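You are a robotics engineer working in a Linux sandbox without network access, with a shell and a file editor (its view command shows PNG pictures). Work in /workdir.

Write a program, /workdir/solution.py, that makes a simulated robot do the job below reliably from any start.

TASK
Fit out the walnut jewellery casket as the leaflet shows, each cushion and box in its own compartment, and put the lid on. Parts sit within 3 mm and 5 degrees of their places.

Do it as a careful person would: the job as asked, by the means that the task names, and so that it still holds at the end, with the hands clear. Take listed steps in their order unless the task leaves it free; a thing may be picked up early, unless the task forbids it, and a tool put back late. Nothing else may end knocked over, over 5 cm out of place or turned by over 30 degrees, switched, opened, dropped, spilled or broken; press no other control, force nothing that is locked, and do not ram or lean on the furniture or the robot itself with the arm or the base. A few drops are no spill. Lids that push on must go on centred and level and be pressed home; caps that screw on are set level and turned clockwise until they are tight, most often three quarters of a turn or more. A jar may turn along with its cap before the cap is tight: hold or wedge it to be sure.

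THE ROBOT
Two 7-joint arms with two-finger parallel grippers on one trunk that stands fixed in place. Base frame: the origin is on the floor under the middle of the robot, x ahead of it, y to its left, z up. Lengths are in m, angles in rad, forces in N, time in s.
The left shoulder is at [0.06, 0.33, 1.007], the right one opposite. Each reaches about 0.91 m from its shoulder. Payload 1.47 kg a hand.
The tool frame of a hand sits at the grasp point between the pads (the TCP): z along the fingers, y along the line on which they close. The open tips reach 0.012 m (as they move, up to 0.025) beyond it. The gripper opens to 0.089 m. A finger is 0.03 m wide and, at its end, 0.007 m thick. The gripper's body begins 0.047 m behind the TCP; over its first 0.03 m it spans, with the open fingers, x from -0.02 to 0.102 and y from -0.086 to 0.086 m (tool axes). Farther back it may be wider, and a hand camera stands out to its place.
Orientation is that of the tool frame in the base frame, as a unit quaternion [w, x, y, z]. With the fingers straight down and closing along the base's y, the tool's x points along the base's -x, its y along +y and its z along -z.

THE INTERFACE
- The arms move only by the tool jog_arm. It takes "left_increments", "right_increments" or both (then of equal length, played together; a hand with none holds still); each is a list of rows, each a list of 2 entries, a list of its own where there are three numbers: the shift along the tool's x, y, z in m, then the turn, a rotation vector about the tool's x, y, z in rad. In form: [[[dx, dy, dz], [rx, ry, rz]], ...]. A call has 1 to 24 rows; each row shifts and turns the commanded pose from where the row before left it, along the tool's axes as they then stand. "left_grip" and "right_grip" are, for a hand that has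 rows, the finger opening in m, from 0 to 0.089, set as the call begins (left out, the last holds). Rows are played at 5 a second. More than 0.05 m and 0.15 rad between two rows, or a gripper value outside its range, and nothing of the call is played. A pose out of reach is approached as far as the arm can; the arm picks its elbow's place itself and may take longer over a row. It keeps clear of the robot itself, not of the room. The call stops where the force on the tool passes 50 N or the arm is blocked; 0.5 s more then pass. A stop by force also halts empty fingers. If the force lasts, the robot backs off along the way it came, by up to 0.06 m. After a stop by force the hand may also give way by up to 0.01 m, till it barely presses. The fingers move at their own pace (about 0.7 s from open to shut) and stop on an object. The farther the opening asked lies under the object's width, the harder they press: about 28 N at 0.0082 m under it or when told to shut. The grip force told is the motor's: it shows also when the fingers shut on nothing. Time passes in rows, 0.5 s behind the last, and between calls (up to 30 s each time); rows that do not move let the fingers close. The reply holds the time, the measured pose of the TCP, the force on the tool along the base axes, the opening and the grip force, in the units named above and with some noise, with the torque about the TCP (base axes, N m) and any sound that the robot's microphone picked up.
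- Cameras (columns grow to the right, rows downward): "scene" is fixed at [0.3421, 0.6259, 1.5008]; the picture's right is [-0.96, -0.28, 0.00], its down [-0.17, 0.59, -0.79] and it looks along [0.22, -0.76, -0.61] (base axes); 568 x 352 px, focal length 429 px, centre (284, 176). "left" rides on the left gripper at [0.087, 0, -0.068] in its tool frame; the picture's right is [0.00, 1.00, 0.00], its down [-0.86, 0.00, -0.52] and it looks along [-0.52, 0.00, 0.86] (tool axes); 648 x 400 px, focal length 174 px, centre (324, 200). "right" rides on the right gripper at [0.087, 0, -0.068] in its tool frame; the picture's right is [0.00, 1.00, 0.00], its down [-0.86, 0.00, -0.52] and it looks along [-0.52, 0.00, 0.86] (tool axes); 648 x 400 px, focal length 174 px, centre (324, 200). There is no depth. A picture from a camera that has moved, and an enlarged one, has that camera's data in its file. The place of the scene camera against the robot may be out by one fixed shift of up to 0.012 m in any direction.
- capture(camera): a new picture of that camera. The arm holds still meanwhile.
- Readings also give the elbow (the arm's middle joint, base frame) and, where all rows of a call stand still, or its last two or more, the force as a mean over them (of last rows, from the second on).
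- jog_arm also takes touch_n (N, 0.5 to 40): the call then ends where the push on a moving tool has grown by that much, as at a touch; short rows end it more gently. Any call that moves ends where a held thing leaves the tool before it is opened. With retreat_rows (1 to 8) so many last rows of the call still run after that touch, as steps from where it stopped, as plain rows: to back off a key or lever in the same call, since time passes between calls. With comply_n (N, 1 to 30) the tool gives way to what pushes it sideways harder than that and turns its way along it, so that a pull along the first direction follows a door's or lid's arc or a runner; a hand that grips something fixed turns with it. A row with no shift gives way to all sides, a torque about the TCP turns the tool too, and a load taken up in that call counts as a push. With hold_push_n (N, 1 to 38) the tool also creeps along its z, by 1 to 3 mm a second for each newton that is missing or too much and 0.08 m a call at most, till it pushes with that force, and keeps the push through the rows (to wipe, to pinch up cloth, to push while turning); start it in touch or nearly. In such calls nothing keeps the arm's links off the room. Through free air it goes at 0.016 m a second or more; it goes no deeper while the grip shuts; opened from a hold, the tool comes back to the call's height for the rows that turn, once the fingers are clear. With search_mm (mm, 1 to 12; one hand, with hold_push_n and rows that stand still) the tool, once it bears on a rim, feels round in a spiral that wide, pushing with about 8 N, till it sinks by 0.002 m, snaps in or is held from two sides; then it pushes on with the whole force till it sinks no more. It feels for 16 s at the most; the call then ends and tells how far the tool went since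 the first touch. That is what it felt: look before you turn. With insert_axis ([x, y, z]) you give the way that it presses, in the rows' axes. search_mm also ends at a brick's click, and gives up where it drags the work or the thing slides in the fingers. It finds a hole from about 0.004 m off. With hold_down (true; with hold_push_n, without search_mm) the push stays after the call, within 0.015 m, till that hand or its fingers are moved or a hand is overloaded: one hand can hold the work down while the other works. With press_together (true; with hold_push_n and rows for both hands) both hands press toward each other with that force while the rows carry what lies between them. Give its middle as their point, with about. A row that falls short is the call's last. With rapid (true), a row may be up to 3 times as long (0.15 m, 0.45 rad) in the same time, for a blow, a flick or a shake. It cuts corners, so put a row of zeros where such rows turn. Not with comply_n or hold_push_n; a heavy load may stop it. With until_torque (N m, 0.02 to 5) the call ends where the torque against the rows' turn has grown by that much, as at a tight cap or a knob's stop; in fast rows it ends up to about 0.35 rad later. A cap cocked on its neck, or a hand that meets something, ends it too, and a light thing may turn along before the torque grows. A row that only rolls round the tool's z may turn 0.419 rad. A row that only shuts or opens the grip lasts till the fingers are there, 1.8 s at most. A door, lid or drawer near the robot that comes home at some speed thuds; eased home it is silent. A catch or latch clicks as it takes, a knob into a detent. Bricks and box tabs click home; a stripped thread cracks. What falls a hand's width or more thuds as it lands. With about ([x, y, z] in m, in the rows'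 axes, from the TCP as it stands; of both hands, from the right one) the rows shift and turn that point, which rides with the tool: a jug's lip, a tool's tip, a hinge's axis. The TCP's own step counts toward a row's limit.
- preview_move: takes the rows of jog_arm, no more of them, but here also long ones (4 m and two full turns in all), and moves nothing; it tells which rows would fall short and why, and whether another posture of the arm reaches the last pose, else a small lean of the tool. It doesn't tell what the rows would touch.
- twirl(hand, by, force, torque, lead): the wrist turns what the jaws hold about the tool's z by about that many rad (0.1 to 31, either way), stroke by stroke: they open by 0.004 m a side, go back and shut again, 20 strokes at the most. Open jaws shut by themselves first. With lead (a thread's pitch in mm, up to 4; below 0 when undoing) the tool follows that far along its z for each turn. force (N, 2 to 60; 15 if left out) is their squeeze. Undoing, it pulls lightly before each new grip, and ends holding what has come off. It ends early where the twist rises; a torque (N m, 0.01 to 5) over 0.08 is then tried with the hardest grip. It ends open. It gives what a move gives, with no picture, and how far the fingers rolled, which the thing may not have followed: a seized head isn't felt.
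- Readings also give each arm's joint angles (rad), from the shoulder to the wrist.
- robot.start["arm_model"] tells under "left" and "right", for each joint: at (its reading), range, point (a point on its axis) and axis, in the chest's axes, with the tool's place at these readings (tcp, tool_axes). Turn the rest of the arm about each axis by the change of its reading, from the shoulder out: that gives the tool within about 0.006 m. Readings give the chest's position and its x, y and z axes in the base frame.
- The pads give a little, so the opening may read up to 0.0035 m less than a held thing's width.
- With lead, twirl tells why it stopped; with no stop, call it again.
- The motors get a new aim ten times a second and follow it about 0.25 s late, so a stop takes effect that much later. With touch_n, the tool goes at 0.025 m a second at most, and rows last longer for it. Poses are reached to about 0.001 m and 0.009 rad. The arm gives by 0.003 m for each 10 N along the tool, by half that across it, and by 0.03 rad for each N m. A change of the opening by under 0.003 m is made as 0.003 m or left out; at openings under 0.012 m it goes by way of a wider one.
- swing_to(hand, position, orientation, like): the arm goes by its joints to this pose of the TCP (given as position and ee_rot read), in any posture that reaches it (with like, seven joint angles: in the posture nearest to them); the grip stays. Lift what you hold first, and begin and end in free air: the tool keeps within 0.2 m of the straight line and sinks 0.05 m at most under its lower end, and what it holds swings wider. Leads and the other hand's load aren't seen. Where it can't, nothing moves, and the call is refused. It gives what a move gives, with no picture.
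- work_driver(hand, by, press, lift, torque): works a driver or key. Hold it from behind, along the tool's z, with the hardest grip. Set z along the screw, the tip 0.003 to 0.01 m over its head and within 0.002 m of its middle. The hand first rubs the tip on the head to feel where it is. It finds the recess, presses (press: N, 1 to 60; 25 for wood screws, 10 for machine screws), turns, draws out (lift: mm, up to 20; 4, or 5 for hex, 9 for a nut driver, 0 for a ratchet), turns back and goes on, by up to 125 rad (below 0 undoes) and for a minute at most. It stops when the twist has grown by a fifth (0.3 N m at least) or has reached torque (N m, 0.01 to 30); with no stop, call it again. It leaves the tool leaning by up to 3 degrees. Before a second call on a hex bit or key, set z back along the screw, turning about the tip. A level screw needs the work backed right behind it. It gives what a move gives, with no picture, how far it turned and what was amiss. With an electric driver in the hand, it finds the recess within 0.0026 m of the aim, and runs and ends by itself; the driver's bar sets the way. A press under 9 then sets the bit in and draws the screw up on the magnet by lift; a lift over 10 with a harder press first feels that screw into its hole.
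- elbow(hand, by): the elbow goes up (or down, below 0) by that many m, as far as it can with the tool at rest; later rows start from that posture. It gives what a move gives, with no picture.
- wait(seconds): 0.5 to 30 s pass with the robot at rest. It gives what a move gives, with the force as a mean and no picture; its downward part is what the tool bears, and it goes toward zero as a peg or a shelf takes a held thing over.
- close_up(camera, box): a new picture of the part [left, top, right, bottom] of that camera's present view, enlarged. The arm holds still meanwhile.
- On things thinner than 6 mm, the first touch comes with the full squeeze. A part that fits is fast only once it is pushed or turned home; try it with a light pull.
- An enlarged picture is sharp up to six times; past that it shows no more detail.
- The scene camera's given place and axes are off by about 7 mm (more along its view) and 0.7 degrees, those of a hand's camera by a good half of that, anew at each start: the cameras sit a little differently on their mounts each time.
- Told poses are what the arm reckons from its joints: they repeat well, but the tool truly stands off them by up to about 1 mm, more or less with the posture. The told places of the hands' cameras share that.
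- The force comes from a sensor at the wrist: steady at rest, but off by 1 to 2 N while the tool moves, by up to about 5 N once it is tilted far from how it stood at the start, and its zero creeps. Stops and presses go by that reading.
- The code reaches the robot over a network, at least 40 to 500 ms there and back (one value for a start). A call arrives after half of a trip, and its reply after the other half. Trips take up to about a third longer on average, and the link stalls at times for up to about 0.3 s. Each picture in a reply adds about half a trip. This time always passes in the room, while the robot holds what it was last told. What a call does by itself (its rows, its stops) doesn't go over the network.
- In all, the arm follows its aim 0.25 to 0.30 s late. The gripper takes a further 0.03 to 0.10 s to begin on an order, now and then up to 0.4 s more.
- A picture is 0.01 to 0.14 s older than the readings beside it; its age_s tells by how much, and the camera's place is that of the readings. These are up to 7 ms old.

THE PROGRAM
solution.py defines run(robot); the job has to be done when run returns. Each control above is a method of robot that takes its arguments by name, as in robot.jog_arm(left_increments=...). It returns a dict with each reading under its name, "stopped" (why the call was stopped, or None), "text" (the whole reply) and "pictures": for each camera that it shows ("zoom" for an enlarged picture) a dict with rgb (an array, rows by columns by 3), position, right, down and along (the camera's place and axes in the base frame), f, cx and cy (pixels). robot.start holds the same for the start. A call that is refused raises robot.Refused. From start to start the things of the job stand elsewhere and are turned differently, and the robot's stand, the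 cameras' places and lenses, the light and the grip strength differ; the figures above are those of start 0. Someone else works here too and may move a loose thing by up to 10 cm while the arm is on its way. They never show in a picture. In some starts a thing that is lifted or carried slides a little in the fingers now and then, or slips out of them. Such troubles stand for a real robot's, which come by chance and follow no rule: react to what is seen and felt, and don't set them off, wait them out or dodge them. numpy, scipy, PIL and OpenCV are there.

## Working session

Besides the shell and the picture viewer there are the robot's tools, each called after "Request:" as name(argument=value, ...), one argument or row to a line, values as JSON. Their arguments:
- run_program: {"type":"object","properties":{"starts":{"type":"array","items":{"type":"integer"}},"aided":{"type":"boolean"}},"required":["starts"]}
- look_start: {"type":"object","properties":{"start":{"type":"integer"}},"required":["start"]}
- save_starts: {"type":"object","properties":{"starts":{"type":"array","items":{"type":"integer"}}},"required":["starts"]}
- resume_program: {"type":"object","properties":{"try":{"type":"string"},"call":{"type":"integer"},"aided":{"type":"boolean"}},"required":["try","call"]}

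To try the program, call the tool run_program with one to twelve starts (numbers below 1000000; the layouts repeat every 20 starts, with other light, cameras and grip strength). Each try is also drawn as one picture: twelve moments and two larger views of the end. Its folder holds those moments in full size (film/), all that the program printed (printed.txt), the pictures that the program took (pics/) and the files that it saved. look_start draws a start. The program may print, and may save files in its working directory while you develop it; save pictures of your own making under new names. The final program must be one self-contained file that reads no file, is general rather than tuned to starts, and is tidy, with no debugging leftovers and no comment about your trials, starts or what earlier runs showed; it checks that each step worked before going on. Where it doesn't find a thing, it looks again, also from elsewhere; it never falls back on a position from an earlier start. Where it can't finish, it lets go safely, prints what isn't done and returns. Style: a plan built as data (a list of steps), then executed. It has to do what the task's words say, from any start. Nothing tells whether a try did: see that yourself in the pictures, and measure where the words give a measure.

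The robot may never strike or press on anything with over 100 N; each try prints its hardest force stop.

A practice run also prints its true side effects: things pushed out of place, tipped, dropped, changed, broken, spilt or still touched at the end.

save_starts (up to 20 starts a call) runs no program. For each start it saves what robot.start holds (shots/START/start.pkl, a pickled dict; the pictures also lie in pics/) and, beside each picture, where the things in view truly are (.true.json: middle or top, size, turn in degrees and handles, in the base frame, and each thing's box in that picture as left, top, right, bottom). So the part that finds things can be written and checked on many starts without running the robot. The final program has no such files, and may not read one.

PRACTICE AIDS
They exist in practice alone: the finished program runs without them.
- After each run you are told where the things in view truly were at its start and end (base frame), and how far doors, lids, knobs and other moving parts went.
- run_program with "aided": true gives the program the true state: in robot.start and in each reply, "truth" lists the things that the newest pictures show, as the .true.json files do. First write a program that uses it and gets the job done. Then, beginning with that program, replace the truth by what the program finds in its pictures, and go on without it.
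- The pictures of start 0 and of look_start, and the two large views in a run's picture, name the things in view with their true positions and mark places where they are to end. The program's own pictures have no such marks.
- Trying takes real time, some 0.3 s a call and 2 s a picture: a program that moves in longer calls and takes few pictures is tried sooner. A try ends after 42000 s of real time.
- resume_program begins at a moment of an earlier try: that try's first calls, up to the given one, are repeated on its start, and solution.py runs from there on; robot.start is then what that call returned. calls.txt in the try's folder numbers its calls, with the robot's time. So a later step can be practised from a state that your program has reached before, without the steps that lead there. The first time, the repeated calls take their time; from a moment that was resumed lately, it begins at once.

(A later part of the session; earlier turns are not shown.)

```bash
cd /workdir && cat src/bench.py src/grasp.py
```

```text
# --------------------------------------------------------------------------
# What is known of the bench
# --------------------------------------------------------------------------

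RIM_CENTRE = frame((0, 0, RIM * MM))
WIDE_SEARCH = (8, 6, 4, 2.5, 1.5, 1)


@dataclass(eq=False)
class Thing:
    kind: Kind
    pose: np.ndarray
    placed: bool = False

    @property
    def corners(self):
        return apply(self.pose, self.kind.corners)

    @property
    def middle(self):
        return apply(self.pose, self.kind.bulk[0].mean(axis=0))

    def solids(self):
        return [Solid(corners, self.pose) for corners in self.kind.bulk]

    def overlaps(self, other):
        return clearance(apply(self.pose, self.kind.skin), other.solids()) < -2 * MM \
            or np.linalg.norm(self.middle - other.middle) < 15 * MM


class Bench:
    """The casket's frame, the things that stay where they are, and the parts."""

    def __init__(self, base, stock):
        self.base = base
        self.stock = stock      # how many parts there are of each kind
        self.things = []
        self.holders = []
        self.leaflet = self._easel(base @ frame((0.095, 0, 0)), 400)

    @staticmethod
    def _easel(foot, half_width):
        leaning = foot @ frame(-BOARD_THICKNESS * MM * UP, rot([0, 26 * DEG, 0]))
        return Solid(block((0, 100), (-half_width, half_width), (0, 305)), leaning)

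    def at(self, x, y, z):
        return apply(self.base, np.array([x, y, z]) * MM)

    def local(self, points):
        return apply(inv(self.base), points)

    @property
    def casket(self):
        return Thing(CASKET, self.base)

    def loose(self, kind):
        return [thing for thing in self.things if thing.kind is kind and not thing.placed]

    def parts(self, without=None):
        return [solid for thing in self.things if thing is not without for solid in thing.solids()]

    def screens(self, without=None):
        return [self.leaflet, *self.casket.solids(), *self.parts(without)]

    def obstacles(self, without=None):
        table = block((-250, 600), (-900, 900), (-60, -BOARD_THICKNESS))
        clutter = block((170, 600), (-900, 900), (-20, 50))
        ground = [Solid(corners, self.base) for corners in (BOARD, table, clutter, slab(80, 118, 0, 10))]
        return self.screens(without) + self.holders + ground

    def find_leaflet(self, view):
        """Place the leaflet by its lower edge, so that the hands can keep off it."""
        grid = level_grid(block((92, 190), (-420, 420), (0,)), -BOARD_THICKNESS * MM)
        white = np.uint8(PAPER_WHITE.likeness(view.colours(apply(self.base, grid))) > 0.5)
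        white = cv2.morphologyEx(white, cv2.MORPH_CLOSE, np.ones((5, 5)))
        white = cv2.morphologyEx(white, cv2.MORPH_OPEN, np.ones((45, 3)))
        rows = np.nonzero(white.any(axis=1))[0]
        if not 0.35 < len(rows) * CELL < 0.5:
            return False
        edge = grid[rows, white[rows].argmax(axis=1)]
        edge = edge[edge[:, 0] < np.median(edge[:, 0]) + 15 * MM]
        slope, x = np.polyfit(edge[:, 1], edge[:, 0], 1)
        y = (edge[0, 1] + edge[-1, 1]) / 2
        self.leaflet = self._easel(self.base @ flat((x + slope * y - 3 * MM, y, 0), -slope),
                                   np.ptp(edge[:, 1]) / MM / 2 + 3)
        return True

    def note_holders(self):
        """The blocks in which the dividers stand stay behind when those are taken."""
        self.holders = [Solid(slab(thing.kind.corners[:, 0].max() / MM, 12, 0, 9), thing.pose)
                        for thing in self.things if thing.kind.form == "divider"]

    def resting_poses(self, kind, rough):
        """The ways in which a part may lie near a rough pose, each with its spread."""
        if kind.form in ("divider", "lid"):
            for along, aside in ((0, 0), (0, 3), (0, -3), (12, 0), (-12, 0)):
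                yield rough @ frame((along * MM, aside * MM, 0)), (8, 8, 0.7, 0.3, 0.3, 4)
            return
        offset = self.local(rough[:3, 3]) - BOARD.mean(axis=0)
        beyond = (np.abs(offset) - np.ptp(BOARD, axis=0) / 2)[:2] / MM
        for turn in (0, 90, 30, -30, 60, -60):
            level = rough @ flat((0, 0, 0), turn * DEG)
            if beyond.max() < 12:
                yield level, (10, 10, 0.7, 0.4, 0.4, 15)
            else:
                yield shifted(level, -BOARD_THICKNESS * MM * UP), (10, 10, 1, 0.4, 0.4, 15)
            for axis in np.nonzero((beyond > -12) & (beyond < 45))[0]:
                out = self.base[:3, axis] * np.sign(offset[axis])
                tipped = rot(np.cross(UP, out) * 22 * DEG) @ level[:3, :3]
                yield frame(level[:3, 3] - 5 * MM * out - 2 * MM * UP, tipped), (10, 10, 5, 12, 12, 15)

    def update(self, views, area, kinds):
        """Look for loose parts in an area of the casket's frame. Gives those that are found."""
        self.things = [thing for thing in self.things if thing.placed or not self._gone(thing, views)]
        found = []
        for kind in kinds:
            count = self.stock[kind] - sum(thing.placed for thing in self.things if thing.kind is kind)
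            for thing in self._search(views, kind, area, count):
                settled = found + [other for other in self.things if other.placed] + [self.casket]
                if sum(other.kind is kind for other in found) < count and not any(map(thing.overlaps, settled)):
                    self.things = [other for other in self.things if not thing.overlaps(other)] + [thing]
                    found.append(thing)
            for stale in self.loose(kind)[:-count or None]:
                self.things.remove(stale)
        return found

    def _gone(self, thing, views):
        shares = [colour_share(view, thing.kind, thing.pose, self.screens(thing)) for view in views]
        return max((share for share in shares if share is not None), default=1) < 0.4

    def _search(self, views, kind, area, count):
        """The parts of one kind that the pictures agree on, the surest first."""
        screens = [self.leaflet, *self.casket.solids()]
        masks = screens + [solid for thing in self.things if thing.kind is not kind or thing.placed
                           for solid in thing.solids()]
        middle = self.base @ frame(BOARD.mean(axis=0) * (1, 1, 0))
        lookalikes = [Solid(trim, middle) for trim in ring((600, 900), (105, 390), (-1, 0))] \
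            + self.casket.solids() if kind.form == "divider" else []
        fits = []
        for view in views:
            for rough in rough_places(view, kind, self.base, area, count + 2, masks, lookalikes):
                sure = [Thing(kind, fit.pose) for fit in fits if fit.quality * fit.seen > 0.7]
                if len(sure) >= count or any(map(Thing(kind, rough).overlaps, sure)) \
                        or (colour_share(view, kind, rough, masks) or 0) < 0.5:
                    continue
                near = [solid for thing in self.things if not thing.overlaps(Thing(kind, rough))
                        for solid in thing.solids()]
                fit = best_fit(views, kind.patches, self.resting_poses(kind, rough), screens + near)
                if fit.quality > 0.55 and fit.seen > 0.55 and (colour_share(view, kind, fit.pose, masks) or 0) > 0.5:
                    fits.append(fit)
        return [Thing(kind, fit.pose) for fit in sorted(fits, key=lambda fit: -fit.quality * fit.seen)]


def best_fit(views, patches, starts, screens=(), enough=0.85, pivot=np.eye(4)):
    """The best fit from several (pose, spread) starts. The spreads hold in the part's frame `pivot`."""
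    fits = []
    for pose, spread in starts:
        fits.append(fit_outline(views, patches, pose, spread, screens, WIDE_SEARCH, pose @ pivot))
        if fits[-1].quality > enough:
            break
    return max(fits, key=lambda fit: fit.quality)


def find_casket(view):
    """The casket's frame from one picture, at whatever height the table is."""
    area = block((400, 950), (-450, 450), (0,))
    starts = [(pose, (10, 10, 10, 0.3, 0.3, 3)) for height in np.arange(0.76, 0.9, 0.008)
              for pose in rough_places(view, CASKET, frame(UP * height), area, 1, degrees=range(-30, 31, 3))]
    if starts:
        fit = best_fit([view], CASKET.patches, starts)
        if fit.quality > 0.75 and fit.seen > 0.7:
            return flat(fit.pose[:3, 3], yaw_of(fit.pose))
    return None


def fit_mount(arm, base, casket_views, finger_views):
    """Work out how the camera truly sits on the hand. Gives the casket's frame as this arm finds it."""
    for reaches in ((10, 8, 6, 4, 2.5, 1.5), WIDE_SEARCH, (2.5, 1.5, 1, 0.7, 0.5)):
        rims, pads = [], []
        for view in casket_views + finger_views:
            view.pose = view.tool @ arm.mount
        for view in casket_views:
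            fit = fit_outline([view], CASKET.patches, base, (8, 8, 8, 1, 1, 2), (), reaches, base @ RIM_CENTRE)
            if fit.quality > 0.7:
                rims.append((view.tool, inv(view.pose) @ fit.pose @ RIM_CENTRE))
        for view in finger_views:
            view.hand = []
            pad = frame(UP * (tip_length(view.gap) - 12 * MM))
            fit = fit_outline([view], [finger_patch(view.gap)], view.tool, (6, 6, 6, 0.4, 0.4, 0.4), (),
                              reaches, view.tool @ pad)
            if fit.quality > 0.65:
                pads.append((pad[:3, 3], (inv(view.pose) @ fit.pose @ pad)[:3, 3]))

        def misses(x):
            mount, rim = arm.told_mount @ from_twist(x[:6]), base @ flat(x[6:9], x[9]) @ RIM_CENTRE
            return np.concatenate(
                [to_twist(inv(rim) @ tool @ mount @ seen) / UNITS / (0.4, 0.4, 0.4, 0.3, 0.3, 0.1) for tool, seen in rims]
                + [(apply(mount, seen) - pad) / (0.3 * MM) for pad, seen in pads]
                + [x[:6] / UNITS / (4, 4, 4, 0.4, 0.4, 0.4), x[6:] / 0.02])

        x = least_squares(misses, np.zeros(10), x_scale=MM, loss="soft_l1", f_scale=2).x
        arm.mount, base = arm.told_mount @ from_twist(x[:6]), base @ flat(x[6:9], x[9])
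    if len(rims) < 2 or not pads:
        raise Trouble(f"the {arm.side} camera could not be calibrated")
    return base
# --------------------------------------------------------------------------
# Choosing a hand and a way to hold a part
# --------------------------------------------------------------------------

HALF_TURN = flat((0, 0, 0), np.pi)
LEANS = (0, 10, 20, 27, 34, 40, -10)
RELEASE_PLAY = 6 * MM


@dataclass
class Grasp:
    arm: Arm
    tool: np.ndarray    # the TCP in the part's frame
    width: float
    opening: float
    goal: np.ndarray    # where the part is to end
    drop: float         # how far above its goal the part is let go
    cost: float


@functools.lru_cache(maxsize=None)
def hand_skin(gap_mm):
    fingers, rest = hand_blocks(gap_mm * MM)
    return (np.vstack([skin_points(corners, 4) for corners in fingers]),
            np.vstack([skin_points(corners, 16) for corners in rest]))


def hand_clearance(tool, gap, solids):
    """The room round the hand, its bulkier parts counting as 4 mm nearer than they are."""
    fingers, rest = hand_skin(round(gap / MM))
    return min(clearance(apply(tool, fingers), solids), clearance(apply(tool, rest), solids) - 4 * MM)


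def holds(kind):
    """Each way to hold a part: the TCP in its frame, the width gripped, and how poor a way it is."""
    if kind.form == "divider":
        spots = [(x, 15, heading, 5, abs(x) / 300) for x in (-75, -40, -27, 27, 40, 75) for heading in (0, 180)
                 if abs(x) in ((27, 75) if kind is LONG_DIVIDER else (27, 40))]
    elif kind.form == "cushion":
        spots = [(0, 19, 0, 43, 0), (0, 19, 180, 43, 0), (0, 16, 90, 55.5, 0.25), (0, 16, 270, 55.5, 0.25)]
    else:
        tip, width = (21.5, 12.8) if kind.form == "box" else (19, 22)
        spots = [(0, tip, heading, width, 0) for heading in range(0, 360, 15)]
    for (x, tip, heading, width, penalty), lean in itertools.product(spots, LEANS):
        to_low_corner = np.clip(lean * 0.4, -10, 10) * MM
        tool = frame(np.array([x, 0, tip]) * MM, hand_rotation(heading * DEG, lean * DEG)) \
            @ frame((to_low_corner, 0, -tip_length(width * MM)))
        rise = (15 * MM - abs(to_low_corner)) * abs(np.sin(lean * DEG))
        yield shifted(tool, UP * rise), width * MM, penalty + abs(lean - 5) / 70


def choose_grasp(bench, arms, thing, goal):
    """The easiest grasp that takes a part from where it lies to `goal`, or None."""
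    options = []
    for tool, width, penalty in holds(thing.kind):
        for arm in arms:
            at_pick = arm.strain(shifted(thing.pose @ tool, 0.03 * UP))
            across = max(0, -arm.sign * thing.pose[1, 3])
            for end in (goal, goal @ HALF_TURN) if at_pick < 1 else ():
                at_goal = arm.strain(shifted(end @ tool, 0.045 * UP))
                if at_goal < 1:
                    options.append((penalty + across + (at_pick ** 3 + at_goal ** 3) / 2, arm, tool, width, end))
    options.sort(key=lambda option: option[0])
    solids = bench.obstacles(thing)
    in_casket = np.all(np.abs(bench.local(goal[:3, 3]))[:2] < (0.07, 0.1))
    for room, play in ((2.5 * MM, 14 * MM), (1.5 * MM, 8 * MM), (0.5 * MM, 5 * MM)):
        for cost, arm, tool, width, end in options:
            drop = 0.0
            if thing.kind.form == "cushion" and in_casket:
                tips = bench.local(apply(end @ tool, hand_skin(round(width / MM))[0]))[:, 2].min()
                drop = (RIM + 1.6) * MM - tips
            if hand_clearance(shifted(end @ tool, drop * UP), width + RELEASE_PLAY, solids) > min(room, 1.5 * MM) \
                    and all(hand_clearance(thing.pose @ shifted(tool, rise * UP), width + play, solids) > room
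                            for rise in (0, 0.012, 0.03)):
                return Grasp(arm, tool, width, width + play, end, drop, cost - room / MM)
    return None


def free_spots(bench, thing, near):
    """Level poses on the mat where there is room for a part, nearest to the point `near` first."""
    solids = bench.screens(thing) + bench.holders + [Solid(slab(76, 116, 0, 10), bench.base)]
    over_board = Solid(np.vstack([BOARD, BOARD + UP]), bench.base)
    spots = [bench.at(x, y, 0) for x in (-108, -70, -15, 40) for y in range(-390, 340, 40)]
    for spot in sorted(spots, key=lambda spot: np.linalg.norm(spot - near)):
        turns = yaw_of(bench.base) + np.arange(0, 180, 30) * DEG
        for turn in sorted(turns, key=lambda turn: abs(wrap(turn - yaw_of(thing.pose), np.pi))):
            pose = flat(spot, turn)
            skin = apply(pose, thing.kind.skin)
            if over_board.distance(skin).max() < 0 and clearance(skin, solids) > 3 * MM:
                yield pose


def choose_relay(bench, arms, thing, goal):
    """A grasp that takes a part to a free spot from which it can be brought to `goal`."""
    start = thing.pose
    for spot in itertools.islice(free_spots(bench, thing, bench.at(-108, 0, 0)), 40):
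        thing.pose = spot
        onward = choose_grasp(bench, arms, thing, goal)
        thing.pose = start
        grasp = onward and choose_grasp(bench, arms, thing, spot)
        if grasp:
            return grasp
    raise Trouble(f"no hand can take the {thing.kind.name} from where it lies")


def set_down_place(bench, arm, thing, in_hand):
    """The nearest free spot on which this arm can stand the part that it holds."""
    solids = bench.obstacles(thing)
    for spot in free_spots(bench, thing, arm.pose[:3, 3]):
        for pose in (spot, spot @ HALF_TURN):
            tool = pose @ inv(in_hand)
            if arm.strain(tool) < 1 and hand_clearance(tool, arm.gap + RELEASE_PLAY, solids) > 2 * MM:
                return pose
    raise Trouble(f"there is no room to put the {thing.kind.name} down")
```

```bash
cd /workdir && cat src/job.py
```

```text
# --------------------------------------------------------------------------
# The job
# --------------------------------------------------------------------------

@dataclass
class Step:
    kind: Kind
    where: str
    place: tuple        # of the part's foot, in mm in the casket's frame
    turn: float = 0     # in degrees
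    push: float = 0     # the force with which it is pressed home, in N

    def __str__(self):
        return f"{self.kind.name}, {self.where}"


FRONT, BACK = -31.25, 31.25
PLAN = [
    Step(LONG_DIVIDER, "lengthwise", (0, 0, FLOOR), 90),
    Step(SHORT_DIVIDER, "right slots", (0, -50, FLOOR)),
    Step(SHORT_DIVIDER, "middle slots", (0, 0, FLOOR)),
    Step(SHORT_DIVIDER, "left slots", (0, 50, FLOOR)),
    Step(BLUE_CUSHION, "back right", (BACK, -75, FLOOR)),
    Step(BLUE_CUSHION, "front right", (FRONT, -75, FLOOR)),
    Step(RED_CUSHION, "back left", (BACK, 75, FLOOR)),
    Step(RED_CUSHION, "front left", (FRONT, 75, FLOOR)),
    Step(TEAL_BOX, "front, second from the left", (FRONT, 25, FLOOR)),
    Step(YELLOW_BOX, "back, third from the left", (BACK, -25, FLOOR)),
    Step(WHITE_BOX, "back, second from the left", (BACK, 25, FLOOR)),
    Step(LID, "on the rim", (0, 0, RIM - 6), push=20),
]

SMALL_KINDS = (RED_CUSHION, BLUE_CUSHION, TEAL_BOX, YELLOW_BOX, WHITE_BOX)
ALL_KINDS = (LID, *SMALL_KINDS, LONG_DIVIDER, SHORT_DIVIDER)
SURVEY = [block((-150, 130), y, (0,)) for y in ((90, 440), (-140, 140), (-490, -140))]
OUTSKIRTS = [block((-190, 200), y, (0,)) for y in ((-620, -280), (-330, 10), (-10, 330), (250, 590))]
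NUDGES = [(0, 0), (0.7, 0), (-0.7, 0), (0, 0.7), (0, -0.7), (1.4, 0), (-1.4, 0)]
SLIDES = [(along, 0, up, 0, tip, 0) for tip in (0, 6, -6, 14, -14)
          for along, up in ((0, 0), (0, -4), (5, 0), (-5, 0))]
GUIDED = {"divider": 16, "cushion": 24, "box": 10, "lid": 3.8}     # mm; from here on, its seat guides a part
CARRY_HEIGHT = 60 * MM
TRIES = 6


class Fitter:
    def __init__(self, robot):
        self.arms = [Arm(robot, "right"), Arm(robot, "left")]
        self.bench = None
        self.held = None        # the part in the hand
        self.grasp = None
        self.in_hand = None     # its pose in the tool frame

    # Getting ready

    def prepare(self):
        for arm in self.arms:
            arm.unwind()
            arm.set_white_balance()
        stock = {kind: sum(step.kind is kind for step in PLAN) for kind in ALL_KINDS}
        self.bench = Bench(self.locate_casket(), stock)
        self.locate_leaflet()
        for arm in self.arms:
            self.calibrate(arm)
        for area in SURVEY:
            self.scan(area, ALL_KINDS, 0.26)
        self.bench.note_holders()

    def locate_casket(self):
        arm = self.arms[0]
        for eye in ((0.57, 0.02, 1.12), (0.6, 0.12, 1.14), (0.6, -0.12, 1.14), (0.52, 0, 1.2)):
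            arm.move(arm.aimed(eye, hand_rotation(0, 25 * DEG)))
            base = find_casket(arm.look())
            if base is not None:
                return base
        raise Trouble("the casket was not found")

    def locate_leaflet(self):
        arm, bench = self.arms[0], self.bench
        for eye in ((-40, 0, 260), (-60, -80, 300), (-60, 60, 300)):
            self.travel(arm, arm.aimed(bench.at(*eye), hand_rotation(yaw_of(bench.base), 28 * DEG)))
            if bench.find_leaflet(arm.look()):
                return

    def calibrate(self, arm):
        bench, casket_views, finger_views = self.bench, [], []
        for x, y, heading, lean in ((-60, 10, 30, 30), (-100, 40, -20, 8), (-20, 40, -80, 30)):
            self.travel(arm, bench.base @ frame((x * MM, y * MM * arm.sign, 0.11),
                                                hand_rotation(heading * DEG * arm.sign, lean * DEG)))
            casket_views.append(arm.look(apply(bench.base, slab(80, 118, 0, RIM))))
        self.travel(arm, bench.base @ frame((0, -0.01 * arm.sign, 0.09), hand_rotation(-60 * DEG * arm.sign, 30 * DEG)))
        for gap in (15, 50):
            arm.set_grip(gap * MM)
            finger_views.append(arm.look(apply(arm.pose, slab(24, gap / 2 + 16, -14, 32))))
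        base = fit_mount(arm, bench.base, casket_views, finger_views)
        if arm is self.arms[0]:
            bench.base = base
        arm.correction = bench.base @ inv(base)
        arm.rest()

    # Moving about

    def other(self, arm):
        return self.arms[arm is self.arms[0]]

    def travel(self, arm, goal, grip=None):
        """Go up, across and down to a pose, clear of everything on the bench."""
        gap = max(arm.gap, grip or 0)
        carried = self.held is not None and self.grasp.arm is arm
        lowest = apply(self.in_hand, self.held.kind.skin) if carried else hand_skin(round(gap / MM))[0]
        solids = self.bench.obstacles(self.held)
        if arm.askew and not carried:
            self.park(arm)

        def raised(pose, height):
            return shifted(pose, UP * max(0, height - self.bench.local(apply(pose, lowest))[:, 2].min()))

        def risk(route):
            poses = [pose for leg in zip(route, route[1:]) for pose in arm.between(*leg)][:-1]
            room = min([0.01] + [min(hand_clearance(pose, gap, solids), clearance(apply(pose, lowest), solids))
                                 for pose in poses])
            return (0.01 - room) / 0.005 + max([1] + [arm.strain(pose) for pose in poses]) - 1

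        routes = []
        for rise, retreat in itertools.product((0, 0.04), (0, 0.04, 0.08, 0.15)):
            first, last = raised(arm.pose, CARRY_HEIGHT + rise), raised(goal, CARRY_HEIGHT + rise)
            way = arm.between(first, last)
            route = [first, shifted(way[(len(way) - 1) // 2], (-retreat, 0, 0)), last]
            routes.append((risk(route), route))
            if routes[-1][0] <= 0:
                break
        least, route = min(routes, key=lambda option: option[0])
        if least > 2:
            raise Trouble(f"there is no clear way for the {arm.side} arm")
        other = self.other(arm)
        if min(np.linalg.norm(pose[:2, 3] - other.pose[:2, 3]) for pose in route) < 0.25 \
                or arm.sign * (goal[1, 3] - other.pose[1, 3]) < 0.18:
            self.park(other)
        if grip is not None and np.linalg.norm(route[0][:3, 3] - arm.pose[:3, 3]) > 2 * MM:
            arm.move(route[0])
        arm.move(*route, goal, grip=grip, step=0.02 if carried else 0.035, turn=0.1 if carried else 0.14)

    def park(self, arm):
        if np.linalg.norm(arm.pose[:3, 3] - arm.parking[:3, 3]) > 0.02:
            lifted = shifted(arm.pose, UP * max(0, 0.12 - self.bench.local(arm.pose[:3, 3])[2]))
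            back = (arm.parking[:3, 3] - lifted[:3, 3]) * 0.3
            arm.move(lifted, shifted(lifted, back), arm.parking, step=0.04, turn=0.14)
        if arm.askew:
            arm.square_up()

    def go_over(self, arm, eye):
        """Bring a camera to a point above the bench, or as near to it as the arm can."""
        inward = (arm.shoulder - eye) * (1, 1, 0)
        solids = self.bench.obstacles()
        for short, lean, turn in itertools.product(np.arange(0, 0.3, 0.025), (26, 34, 16), (0, 30, -30)):
            heading = (arm.outward(eye) + yaw_of(self.bench.base)) / 2 + turn * DEG
            pose = arm.aimed(eye + short * inward / np.linalg.norm(inward), hand_rotation(heading, lean * DEG))
            if arm.strain(pose) < 0.95 and hand_clearance(pose, FULL_OPEN, solids) > 15 * MM:
                return self.travel(arm, pose, FULL_OPEN)
        raise Trouble(f"the {arm.side} camera cannot get over the bench")

    def watcher(self, arm):
        """The other arm, brought to where it sees the casket from its own side."""
        other = self.other(arm)
        rotation = self.bench.base[:3, :3] @ rot([-20 * DEG * other.sign, 0, 0]) @ hand_rotation(0, 30 * DEG)
        pose = other.aimed(self.bench.at(-130, 330 * other.sign, 260), rotation)
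        if np.linalg.norm(pose[:3, 3] - other.pose[:3, 3]) > 0.01:
            self.travel(other, pose, FULL_OPEN)
        return other

    # Finding and measuring

    def scan(self, area, kinds, height, arm=None):
        """Look at an area of the casket's frame from two places. Gives the parts found there."""
        middle = apply(self.bench.base, area.mean(axis=0))
        arm = arm or min(self.arms, key=lambda arm: np.linalg.norm(arm.shoulder - middle))
        shown = area + np.sign(area - area.mean(axis=0)) * (0.04, 0.04, 0) + 0.02 * UP
        views = []
        for offset in ((-0.06, -0.035 * arm.sign, height), (0, 0.035 * arm.sign, height)):
            self.go_over(arm, middle + offset)
            views.append(arm.look(apply(self.bench.base, shown)))
        return self.bench.update(views, area, kinds)

    def inspect(self, thing, arm):
        """Look closely at where a part was last seen. Gives it as it lies now, or None."""
        corners = self.bench.local(thing.corners) / MM
        area = block(*zip(corners.min(axis=0)[:2] - 35, corners.max(axis=0)[:2] + 35), (0,))
        found = self.scan(area, dict.fromkeys((*SMALL_KINDS, thing.kind)), 0.2, arm)
        if thing in self.bench.things:
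            self.bench.things.remove(thing)
        return min((other for other in found if other.kind is thing.kind),
                   key=lambda other: np.linalg.norm(other.middle - thing.middle), default=None)

    def find(self, kind, goal):
        """A loose part of this kind, freshly measured; the handiest one if there are several."""
        last_seen = goal[:3, 3]
        areas = [list(SURVEY), list(OUTSKIRTS)]
        while True:
            choices = [(thing, choose_grasp(self.bench, self.arms, thing, goal)) for thing in self.bench.loose(kind)]
            for thing, grasp in sorted(choices, key=lambda choice: choice[1].cost if choice[1] else np.inf):
                fresh = self.inspect(thing, grasp and grasp.arm)
                if fresh:
                    return fresh
                last_seen = thing.middle
            left = areas[0] or areas[1]
            if not left:
                raise Trouble(f"no {kind.name} was found")
            left.sort(key=lambda area: -np.linalg.norm(area.mean(axis=0) - self.bench.local(last_seen)))
            self.scan(left.pop(), ALL_KINDS, 0.26)

    def still_there(self, arm, thing):
        """Measure a part from close by. False if it is not where it was."""
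        view = arm.look(thing.corners)
        fit = fit_outline([view], thing.kind.patches, thing.pose, (2, 2, 0.4, 0.3, 0.3, 2), self.bench.screens(thing))
        if fit.quality > 0.55:
            thing.pose = fit.pose
        return fit.quality > 0.55

    def casket_views(self, arm, thing):
        """Pictures of the casket and a part from both hands, their poses set right by the casket."""
        bench, views = self.bench, []
        for viewer in [arm] if thing.kind is LID else [arm, self.watcher(arm)]:
            view = viewer.look(np.vstack([bench.casket.corners, thing.corners]))
            if viewer is not arm:
                view.hand += [Solid(corners, arm.pose) for group in hand_blocks(arm.gap) for corners in group]
            fit = fit_outline([view], CASKET.patches, bench.base, (2, 2, 2, 0.2, 0.2, 0.5),
                              bench.parts(thing) + thing.solids(), about=bench.base @ RIM_CENTRE)
            if fit.quality > 0.6:
                view.pose = bench.base @ inv(fit.pose) @ view.pose
            if fit.quality > 0.6 or viewer is arm:
                views.append(view)
        return views

    # Handling

    def pick(self, thing, grasp):
        arm = grasp.arm

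        def over(height):
            return thing.pose @ shifted(grasp.tool, height * UP)

        self.travel(arm, over(0.03), grasp.opening)
        if not self.still_there(arm, thing):
            raise Trouble(f"the {thing.kind.name} is not where it was")
        arm.lower_to(over(0.02), (5, 0))
        if arm.feel(over(0), 4, 3 * MM):
            raise Trouble(f"the fingers met something at the {thing.kind.name}")
        if not self.still_there(arm, thing):
            raise Trouble(f"the {thing.kind.name} is not between the fingers")
        arm.move(over(0))
        arm.set_grip(grasp.width - 8.5 * MM)
        if abs(arm.gap - grasp.width) > 3 * MM:
            arm.set_grip(grasp.opening)
            raise Trouble(f"the fingers did not close on the {thing.kind.name}")
        self.held, self.grasp, self.in_hand = thing, grasp, inv(grasp.tool)
        arm.move(shifted(arm.pose, 0.02 * UP), step=0.005)

    def measure_held(self):
        arm, thing = self.grasp.arm, self.held
        thing.pose = arm.pose @ self.in_hand
        views = self.casket_views(arm, thing)
        pads = flat(apply(arm.pose, 0.02 * UP), heading_of(arm.pose))
        pivot = inv(thing.pose) @ pads
        spread = (3, 1.5, 3, 0.1, 4, 0.5 if thing.kind.form in ("divider", "cushion") else 5)
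        starts = [(pads @ from_twist(UNITS * slide) @ inv(pivot), spread) for slide in SLIDES]
        screens = self.bench.screens(thing)
        fit = best_fit(views, thing.kind.patches, starts, screens, 0.72, pivot)
        fit = fit_outline(views, thing.kind.patches, fit.pose, spread, screens, (1, 0.7, 0.5), fit.pose @ pivot)
        if fit.quality < 0.5:
            raise Trouble(f"the {thing.kind.name} does not show in the fingers")
        thing.pose, self.in_hand = fit.pose, inv(arm.pose) @ fit.pose

    def line_up(self, pose):
        """Bring the held part to a pose over the casket, by sight."""
        arm, thing = self.grasp.arm, self.held
        for _ in range(3):
            arm.lower_to(pose @ inv(self.in_hand), (9, 6, 3, 0))
            self.measure_held()
            if np.abs(thing.corners - apply(pose, thing.kind.corners))[:, :2].max() < 0.8 * MM:
                return

    def insert(self, guided):
        """Lower the held part into its place, or until it is at most `guided` above that."""
        arm, grasp = self.grasp.arm, self.grasp
        to_mouth = UP * ((RIM + 3) * MM - self.bench.local(grasp.goal[:3, 3])[2])
        self.travel(arm, shifted(grasp.goal, to_mouth + 0.012 * UP) @ inv(self.in_hand))
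        self.measure_held()
        for nudge in NUDGES:
            goal = grasp.goal @ frame((*np.multiply(nudge, MM), 0))
            self.line_up(shifted(goal, to_mouth))
            arm.feel(shifted(goal, UP * (grasp.drop or -2.5 * MM)) @ inv(self.in_hand), 5, 2 * MM)
            if (arm.pose @ self.in_hand)[2, 3] - goal[2, 3] < max(guided, grasp.drop + 1.5 * MM):
                return
            arm.move(shifted(goal, to_mouth) @ inv(self.in_hand), step=0.005)
        raise Trouble(f"the {self.held.kind.name} does not go in")

    def put_down(self, pose):
        arm = self.grasp.arm
        self.travel(arm, shifted(pose, 0.02 * UP) @ inv(self.in_hand))
        arm.feel(shifted(pose, -5 * MM * UP) @ inv(self.in_hand), 4, 2 * MM)

    def release(self):
        arm, thing = self.grasp.arm, self.held
        thing.pose, self.held = arm.pose @ self.in_hand, None
        arm.set_grip(self.grasp.width + RELEASE_PLAY)
        arm.rise(0.045)

    def misfit(self, arm, thing, goal):
        """How a released part lies against its goal: the offsets of its corners."""
        lengthwise = 0.2 if thing.kind.form == "divider" else 3     # a divider's ends are hidden in the slots
        starts = [(shifted(goal, height * MM * UP), (lengthwise, 3, 6, 5, 5, 3)) for height in (0, 8, 16, 24)]
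        views = self.casket_views(arm, Thing(thing.kind, goal))
        fit = best_fit(views, thing.kind.crown or thing.kind.patches, starts, self.bench.screens(thing), 0.7)
        if fit.quality < 0.4:
            raise Trouble(f"the {thing.kind.name} does not show in its place")
        thing.pose = fit.pose
        return thing.corners - apply(goal, thing.kind.corners)

    def press(self, thing, force):
        """Push a part down with the shut fingers, towards the side where it stands highest."""
        arm, top = self.grasp.arm, thing.kind.corners.max(axis=0)
        aside = 0.5 * top[:2] * np.sign(thing.pose[2, :2]) * (np.abs(thing.pose[2, :2]) * top[:2] > 0.7 * MM)
        spot = apply(thing.pose, (*(aside * (len(thing.kind.bulk) == 1)), top[2]))
        tips = hand_skin(0)[0] @ arm.pose[:3, :3].T
        tool = frame(spot - tips[tips[:, 2] < tips[:, 2].min() + MM].mean(axis=0), arm.pose[:3, :3])
        arm.move(shifted(tool, 0.015 * UP), grip=0)
        arm.feel(shifted(tool, -0.03 * UP), force, 2 * MM)
        arm.rise(0.045)

    def confirm(self, thing, goal):
        """See that a released part sits in its place, pressing it home if it stands proud."""
        for force in (6, 14, 25, None):
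            offsets = self.misfit(self.grasp.arm, thing, goal)
            if offsets[:, 2].max() < 1.6 * MM and np.linalg.norm(offsets.mean(axis=0)) < 2.7 * MM:
                thing.pose, thing.placed = goal, True
                return
            if force:
                self.press(thing, force)
        raise Trouble(f"the {thing.kind.name} does not sit in its place")

    def recover(self):
        """Get the hands empty and clear after something went wrong."""
        if self.held:
            arm = self.grasp.arm
            arm.rest()
            if arm.gap < self.grasp.width - 3 * MM:
                self.held.pose, self.held = arm.pose @ self.in_hand, None
            else:
                arm.rise(0.04)
                self.put_down(set_down_place(self.bench, arm, self.held, self.in_hand))
                self.release()
        for arm in self.arms:
            height = self.bench.local(arm.pose[:3, 3])[2]
            if height < 0.09:
                arm.rise(0.1 - height)

    def attempt(self, step):
        """Bring a part to its place, or else to where it is better to take. True if it is in place."""
        goal = self.bench.base @ flat(np.multiply(step.place, MM), step.turn * DEG)
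        thing = self.find(step.kind, goal)
        grasp = choose_grasp(self.bench, self.arms, thing, goal)
        if grasp is None:
            self.pick(thing, choose_relay(self.bench, self.arms, thing, goal))
            self.put_down(self.grasp.goal)
            self.release()
            return False
        self.pick(thing, grasp)
        self.insert(GUIDED[step.kind.form] * MM)
        self.release()
        if step.push:
            self.press(thing, step.push)
        self.confirm(thing, grasp.goal)
        return True

    def carry_out(self, step):
        for _ in range(TRIES):
            try:
                if self.attempt(step):
                    return
            except Trouble as trouble:
                print(f"{step}: {trouble}")
                self.recover()
        raise Trouble(f"gave up after {TRIES} tries")


def run(robot):
    fitter = Fitter(robot)
    todo = list(PLAN)
    try:
        fitter.prepare()
        while todo:
            fitter.carry_out(todo[0])
            todo.pop(0)
        print("The casket is fitted out and its lid is on.")
    except (Trouble, robot.Refused) as trouble:
        print(f"Stopped: {trouble}. Not done: {'; '.join(map(str, todo))}")
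    for arm in fitter.arms:
        fitter.park(arm)
```

```bash
cd /workdir && cat src/dev.py src/trace.py src/drops.py lib.py ed.py mont.py; ls runs | tail -30
```

```text
import pickle
_n=[0]
def keep(v,name):
    d={k:x for k,x in v.__dict__.items() if k!='hand'}; d['rgb']=np.clip(v.rgb,0,255).astype('u1')
    pickle.dump(d,open(name+'.pkl','wb')); return v
def load(name,mount=None):
    v=View.__new__(View); v.__dict__=pickle.load(open(name,'rb')); v.rgb=v.rgb.astype('f4')
    if mount is not None: v.pose=v.told@mount
    f,r=hand_blocks(v.gap); v.hand=[Solid(c,v.tool) for c in f+r if c[:,0].min()<0]; return v
def show(a,tag=''):
    print(tag,a.side,a.pose[:3,3].round(4),'F',a.force,'T',a.torque,'gap',a.gap,a.squeeze,'q7',a.joints,a.stopped)
def tw(p): return (to_twist(p)/[MM,MM,MM,DEG,DEG,DEG]).round(2).tolist()
def draw(v,items,screens=()):
    im=np.clip(v.rgb,0,255).astype('u1')[:,:,::-1].copy()
    for patches,pose in items:
        for pa in patches:
            P,N,S=outline(v,pa,pose,screens)
            for u in v.project(apply(pose,P[S])): cv2.circle(im,tuple((u*16).astype(int)),9,(255,0,255),-1,cv2.LINE_AA,4)
    return im
# dev only: logs to log.txt, keeps views and fit overlays
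import time as _time
_log=open('log.txt','w'); _S={'pic':0,'call':0,'clock':0,'F':None,'quiet':0}
def log(*a): print(f"[c{_S['call']} t{_S['clock']:.0f}]",*a,file=_log,flush=True)
def _rel(p):
    b=_S['F'].bench if _S['F'] else None
    return tw(inv(b.base)@p if b else p)
def _wrap(cls,name,after=None,before=None):
    f=getattr(cls,name)
    def g(self,*a,**k):
        if before: before(self,*a,**k)
        r=f(self,*a,**k)
        if after: after(self,r,*a,**k)
        return r
    setattr(cls,name,g)
def _looked(a,v,*x,**k):
    _S['call']+=1; _S['pic']+=1; v.n=_S['pic']; v.side=a.side; keep(v,f"v{v.n:03d}")
def _readed(a,r,reply):
    _S['call']+=1; _S['clock']=reply.get('clock',0)
    snd=[l for l in reply.get('text','').split('\n') if 'sound' in l.lower() or 'heard' in l.lower()]
    if a.stopped or snd: log('   stop',a.side,a.stopped,snd,'F',a.force.tolist(),'gap',a.gap)
_wrap(Arm,'look',_looked); _wrap(Arm,'_read',_readed)
_wrap(Fitter,'__init__',lambda s,r,*a:(_S.update(F=s,call=0)))
def _th(t): return f"{t.kind.name}{np.round(_rel(t.pose)).astype(int).tolist()}"
def _state(): 
    F=_S['F']; b=F.bench
    return dict(base=b.base,things=[(t.kind.name,t.pose,t.placed) for t in b.things],leaflet=b.leaflet.__dict__,holders=[h.__dict__ for h in b.holders])
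def _upd(b,views,area,kinds):
    _S['quiet']=1; _S['t']=_time.process_time(); pickle.dump((_state(),[v.n for v in views],area,[k.name for k in kinds]),open(f'u{views[0].n:03d}.pkl','wb'))
def _upded(b,r,views,*a): _S['quiet']=0; log(' scan',[v.n for v in views],f"{_time.process_time()-_S['t']:.0f}s",*map(_th,r))
_wrap(Bench,'update',_upded,_upd)
_wrap(Fitter,'calibrate',lambda s,r,a:(_S.update(quiet=0),log('cal',a.side,tw(inv(a.told_mount)@a.mount),tw(s.bench.base),'leaf',(s.bench.leaflet.half[1]*1e3).round())),lambda *a:_S.update(quiet=1))
_wrap(Fitter,'travel',lambda s,r,a,*x:log('   q',a.side,np.round(a.joints,1).tolist()))
_wrap(Arm,'square_up',lambda a,r:log('   square',a.side,np.round(a.joints,1).tolist()))
_wrap(Fitter,'locate_casket',None,lambda *a:_S.update(quiet=1))
_wrap(Fitter,'carry_out',None,lambda s,step:log('STEP',step))
_wrap(Fitter,'pick',lambda s,r,t,g:log(' picked gap',g.arm.gap,g.arm.squeeze,'F',g.arm.force.tolist()),lambda s,t,g:log(' pick',_th(t),g.arm.side,'at',(g.tool[:3,3]*1e3).round().tolist(),'head',round(heading_of(g.tool)/DEG),'lean',round(np.arccos(-g.tool[2,2])/DEG),'w',g.width,round(g.opening,4),'drop',round(g.drop,4)))
_wrap(Fitter,'measure_held',lambda s,r:log('  held vs goal',tw(inv(s.grasp.goal)@s.held.pose),'slip',tw(s.grasp.tool@s.in_hand)))
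_wrap(Arm,'feel',lambda a,r,p,*x,**k:log('  feel',r,'left',tw(inv(p)@a.pose)[:3],'F',a.force.tolist(),'T',a.torque.tolist(),*(('part',tw(inv(_S['F'].grasp.goal)@a.pose@_S['F'].in_hand)) if _S['F'].held else ())))
_wrap(Fitter,'misfit',lambda s,r,a,t,g:log('  lies',tw(inv(g)@t.pose)))
_fit=fit_outline
def fit_outline(views,patches,pose,spread,screens=(),*a,**k):
    F=_fit(views,patches,pose,spread,screens,*a,**k)
    if not _S['quiet']:
        c=patches is CASKET.patches
        log('    fit',[v.n for v in views],'casket' if c else '',f'q{F.quality:.2f} s{F.seen:.2f}',tw(inv(pose)@F.pose))
        for v in views:
            key=(v.n,c)
            if F.quality>=_S.get(key,0):
                _S[key]=F.quality; cv2.imwrite(f"f{v.n:03d}{'c' if c else ''}.jpg",draw(v,[(patches,F.pose)],screens),[cv2.IMWRITE_JPEG_QUALITY,93])
    return F
_T=Trouble.__init__
Trouble.__init__=lambda s,m:(_T(s,m),log('TROUBLE',m))[0]

def _pre_rec(s): _S['was']=s.held
def _post_rec(s,r):
    t=_S['was']
    if t and s.grasp.arm.gap<s.grasp.width-.003:
        a=s.grasp.arm; log('LOST',_th(t)); m=t.pose[:3,3]*(1,1,0)+UP*s.bench.base[2,3]; vs=[]
        for o in ((-.1,-.07,.22),(-.1,.07,.22),(.02,.07,.22),(.02,-.07,.22)):
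            s.go_over(a,m+o); vs.append(a.look(m+block((-130,130),(-130,130),(0,40))).n)
        pickle.dump((_state(),vs,t.pose,[t.kind.name]),open(f'lost{vs[0]:03d}.pkl','wb'))
_wrap(Fitter,'recover',_post_rec,_pre_rec)
_print=print
def print(*a,**k): _print(*[str(x) if 'file' in k else str(x)[:100] for x in a],**k)
# dev only: let go of parts in mid carry, take views, go on with the next part
def run(robot):
    F=Fitter(robot); F.prepare(); B=F.bench
    rng=np.random.default_rng(int(B.base[0,3]*1e6)); k=int(rng.choice([0,1,2,4,4])); log('MODE',k)
    for i,step in enumerate(PLAN):
        try:
            if i<k: F.carry_out(step); continue
            if k<4 and step.kind.form in('cushion','box') and i not in (5,9): continue
            goal=B.base@flat(np.multiply(step.place,MM),step.turn*DEG)
            th=F.inspect(B.loose(step.kind)[0],None)
            g=th and choose_grasp(B,F.arms,th,goal)
            if not g: continue
            F.pick(th,g); a=g.arm; jog=a.jog; frac=rng.uniform(.15,1) if k<4 else rng.uniform(.55,1)
            def cut(rows,grip=None,**o):
                a.jog=jog; n=max(1,int((len(rows)-2)*frac)); jog(rows[:n]); th.pose=a.pose@F.in_hand
                jog(rows[n:n+2]+[STILL]*2,g.width+.025); raise Trouble('dropped')
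            a.jog=cut
            try: F.insert(0)
            except Trouble: pass
            a.jog=jog; F.held=None; B.things.remove(th); a.rise(.06); m=th.middle*(1,1,0)+UP*B.base[2,3]; vs=[]
            for o in ((-.1,-.07,.22),(-.1,.07,.22),(.02,.07,.22),(.02,-.07,.22)):
                F.go_over(a,m+o); vs.append(a.look(m+block((-130,130),(-130,130),(0,40))).n)
            log('LOST',vs[0],round(frac,2),_th(th))
            pickle.dump((_state(),vs,th.pose,[th.kind.name]),open(f'lost{vs[0]:03d}.pkl','wb'))
        except (Trouble,IndexError) as t: log('X',t); F.recover()
import os
for _m in 'geo parts view fit stray arm bench grasp job dev'.split():
    if os.path.exists(f'/workdir/src/{_m}.py'): exec(compile(open(f'/workdir/src/{_m}.py').read(),f'src/{_m}.py','exec'))
KIND={k.name:k for k in ALL_KINDS}
def bench_from(f):
    st,vs,area,kinds=pickle.load(open(f,'rb'))
    B=Bench(st['base'],{kind: sum(step.kind is kind for step in PLAN) for kind in ALL_KINDS})
    def S(d): s=Solid.__new__(Solid); s.__dict__=d; return s
    B.things=[Thing(KIND[n],p,pl) for n,p,pl in st['things']]; B.leaflet=S(st['leaflet']); B.holders=[S(d) for d in st['holders']]
    return B,[load(f'{os.path.dirname(f)}/v{n:03d}.pkl') for n in vs],area,[KIND[k] for k in kinds]
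def sub(f,a,b,n=1):
    f='/workdir/src/'+f+'.py'; s=open(f).read(); assert s.count(a)>=1,(f,a); assert n==0 or s.count(a)==1,(f,a,'many'); open(f,'w').write(s.replace(a,b))
def between(f,a,b,new):
    f='/workdir/src/'+f+'.py'; s=open(f).read(); i=s.index(a); j=s.index(b,i) if b else len(s); open(f,'w').write(s[:i]+new+s[j:])
import sys,cv2,numpy as np,pickle
# mont.py out cols scale files...   (png or View pkl)
out,cols,sc=sys.argv[1],int(sys.argv[2]),float(sys.argv[3]) or 1
ims=[]
for f in sys.argv[4:]:
    im=pickle.load(open(f,'rb'))['rgb'][:,:,::-1].copy() if f.endswith('pkl') else cv2.imread(f)
    im=cv2.resize(im,(int(648*sc),int(400*sc)),interpolation=cv2.INTER_AREA)
    cv2.putText(im,'/'.join(f.split('/')[-2:])[-34:],(3,14),0,.45,(0,255,255),1); ims.append(im)
while len(ims)%cols: ims.append(ims[0]*0)
cv2.imwrite(out,np.vstack([np.hstack(ims[i:i+cols]) for i in range(0,len(ims),cols)]))
008_start1
009_start0
009_start10
009_start13
009_start14
009_start17
009_start19
009_start2
009_start6
010_start3
011_start3
012_start1
012_start10
012_start14
012_start6
013_start104
013_start105
013_start107
013_start108
013_start109
013_start111
013_start112
013_start115
014_start111
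015_start104
015_start105
015_start107
015_start109
015_start111
015_start112
```

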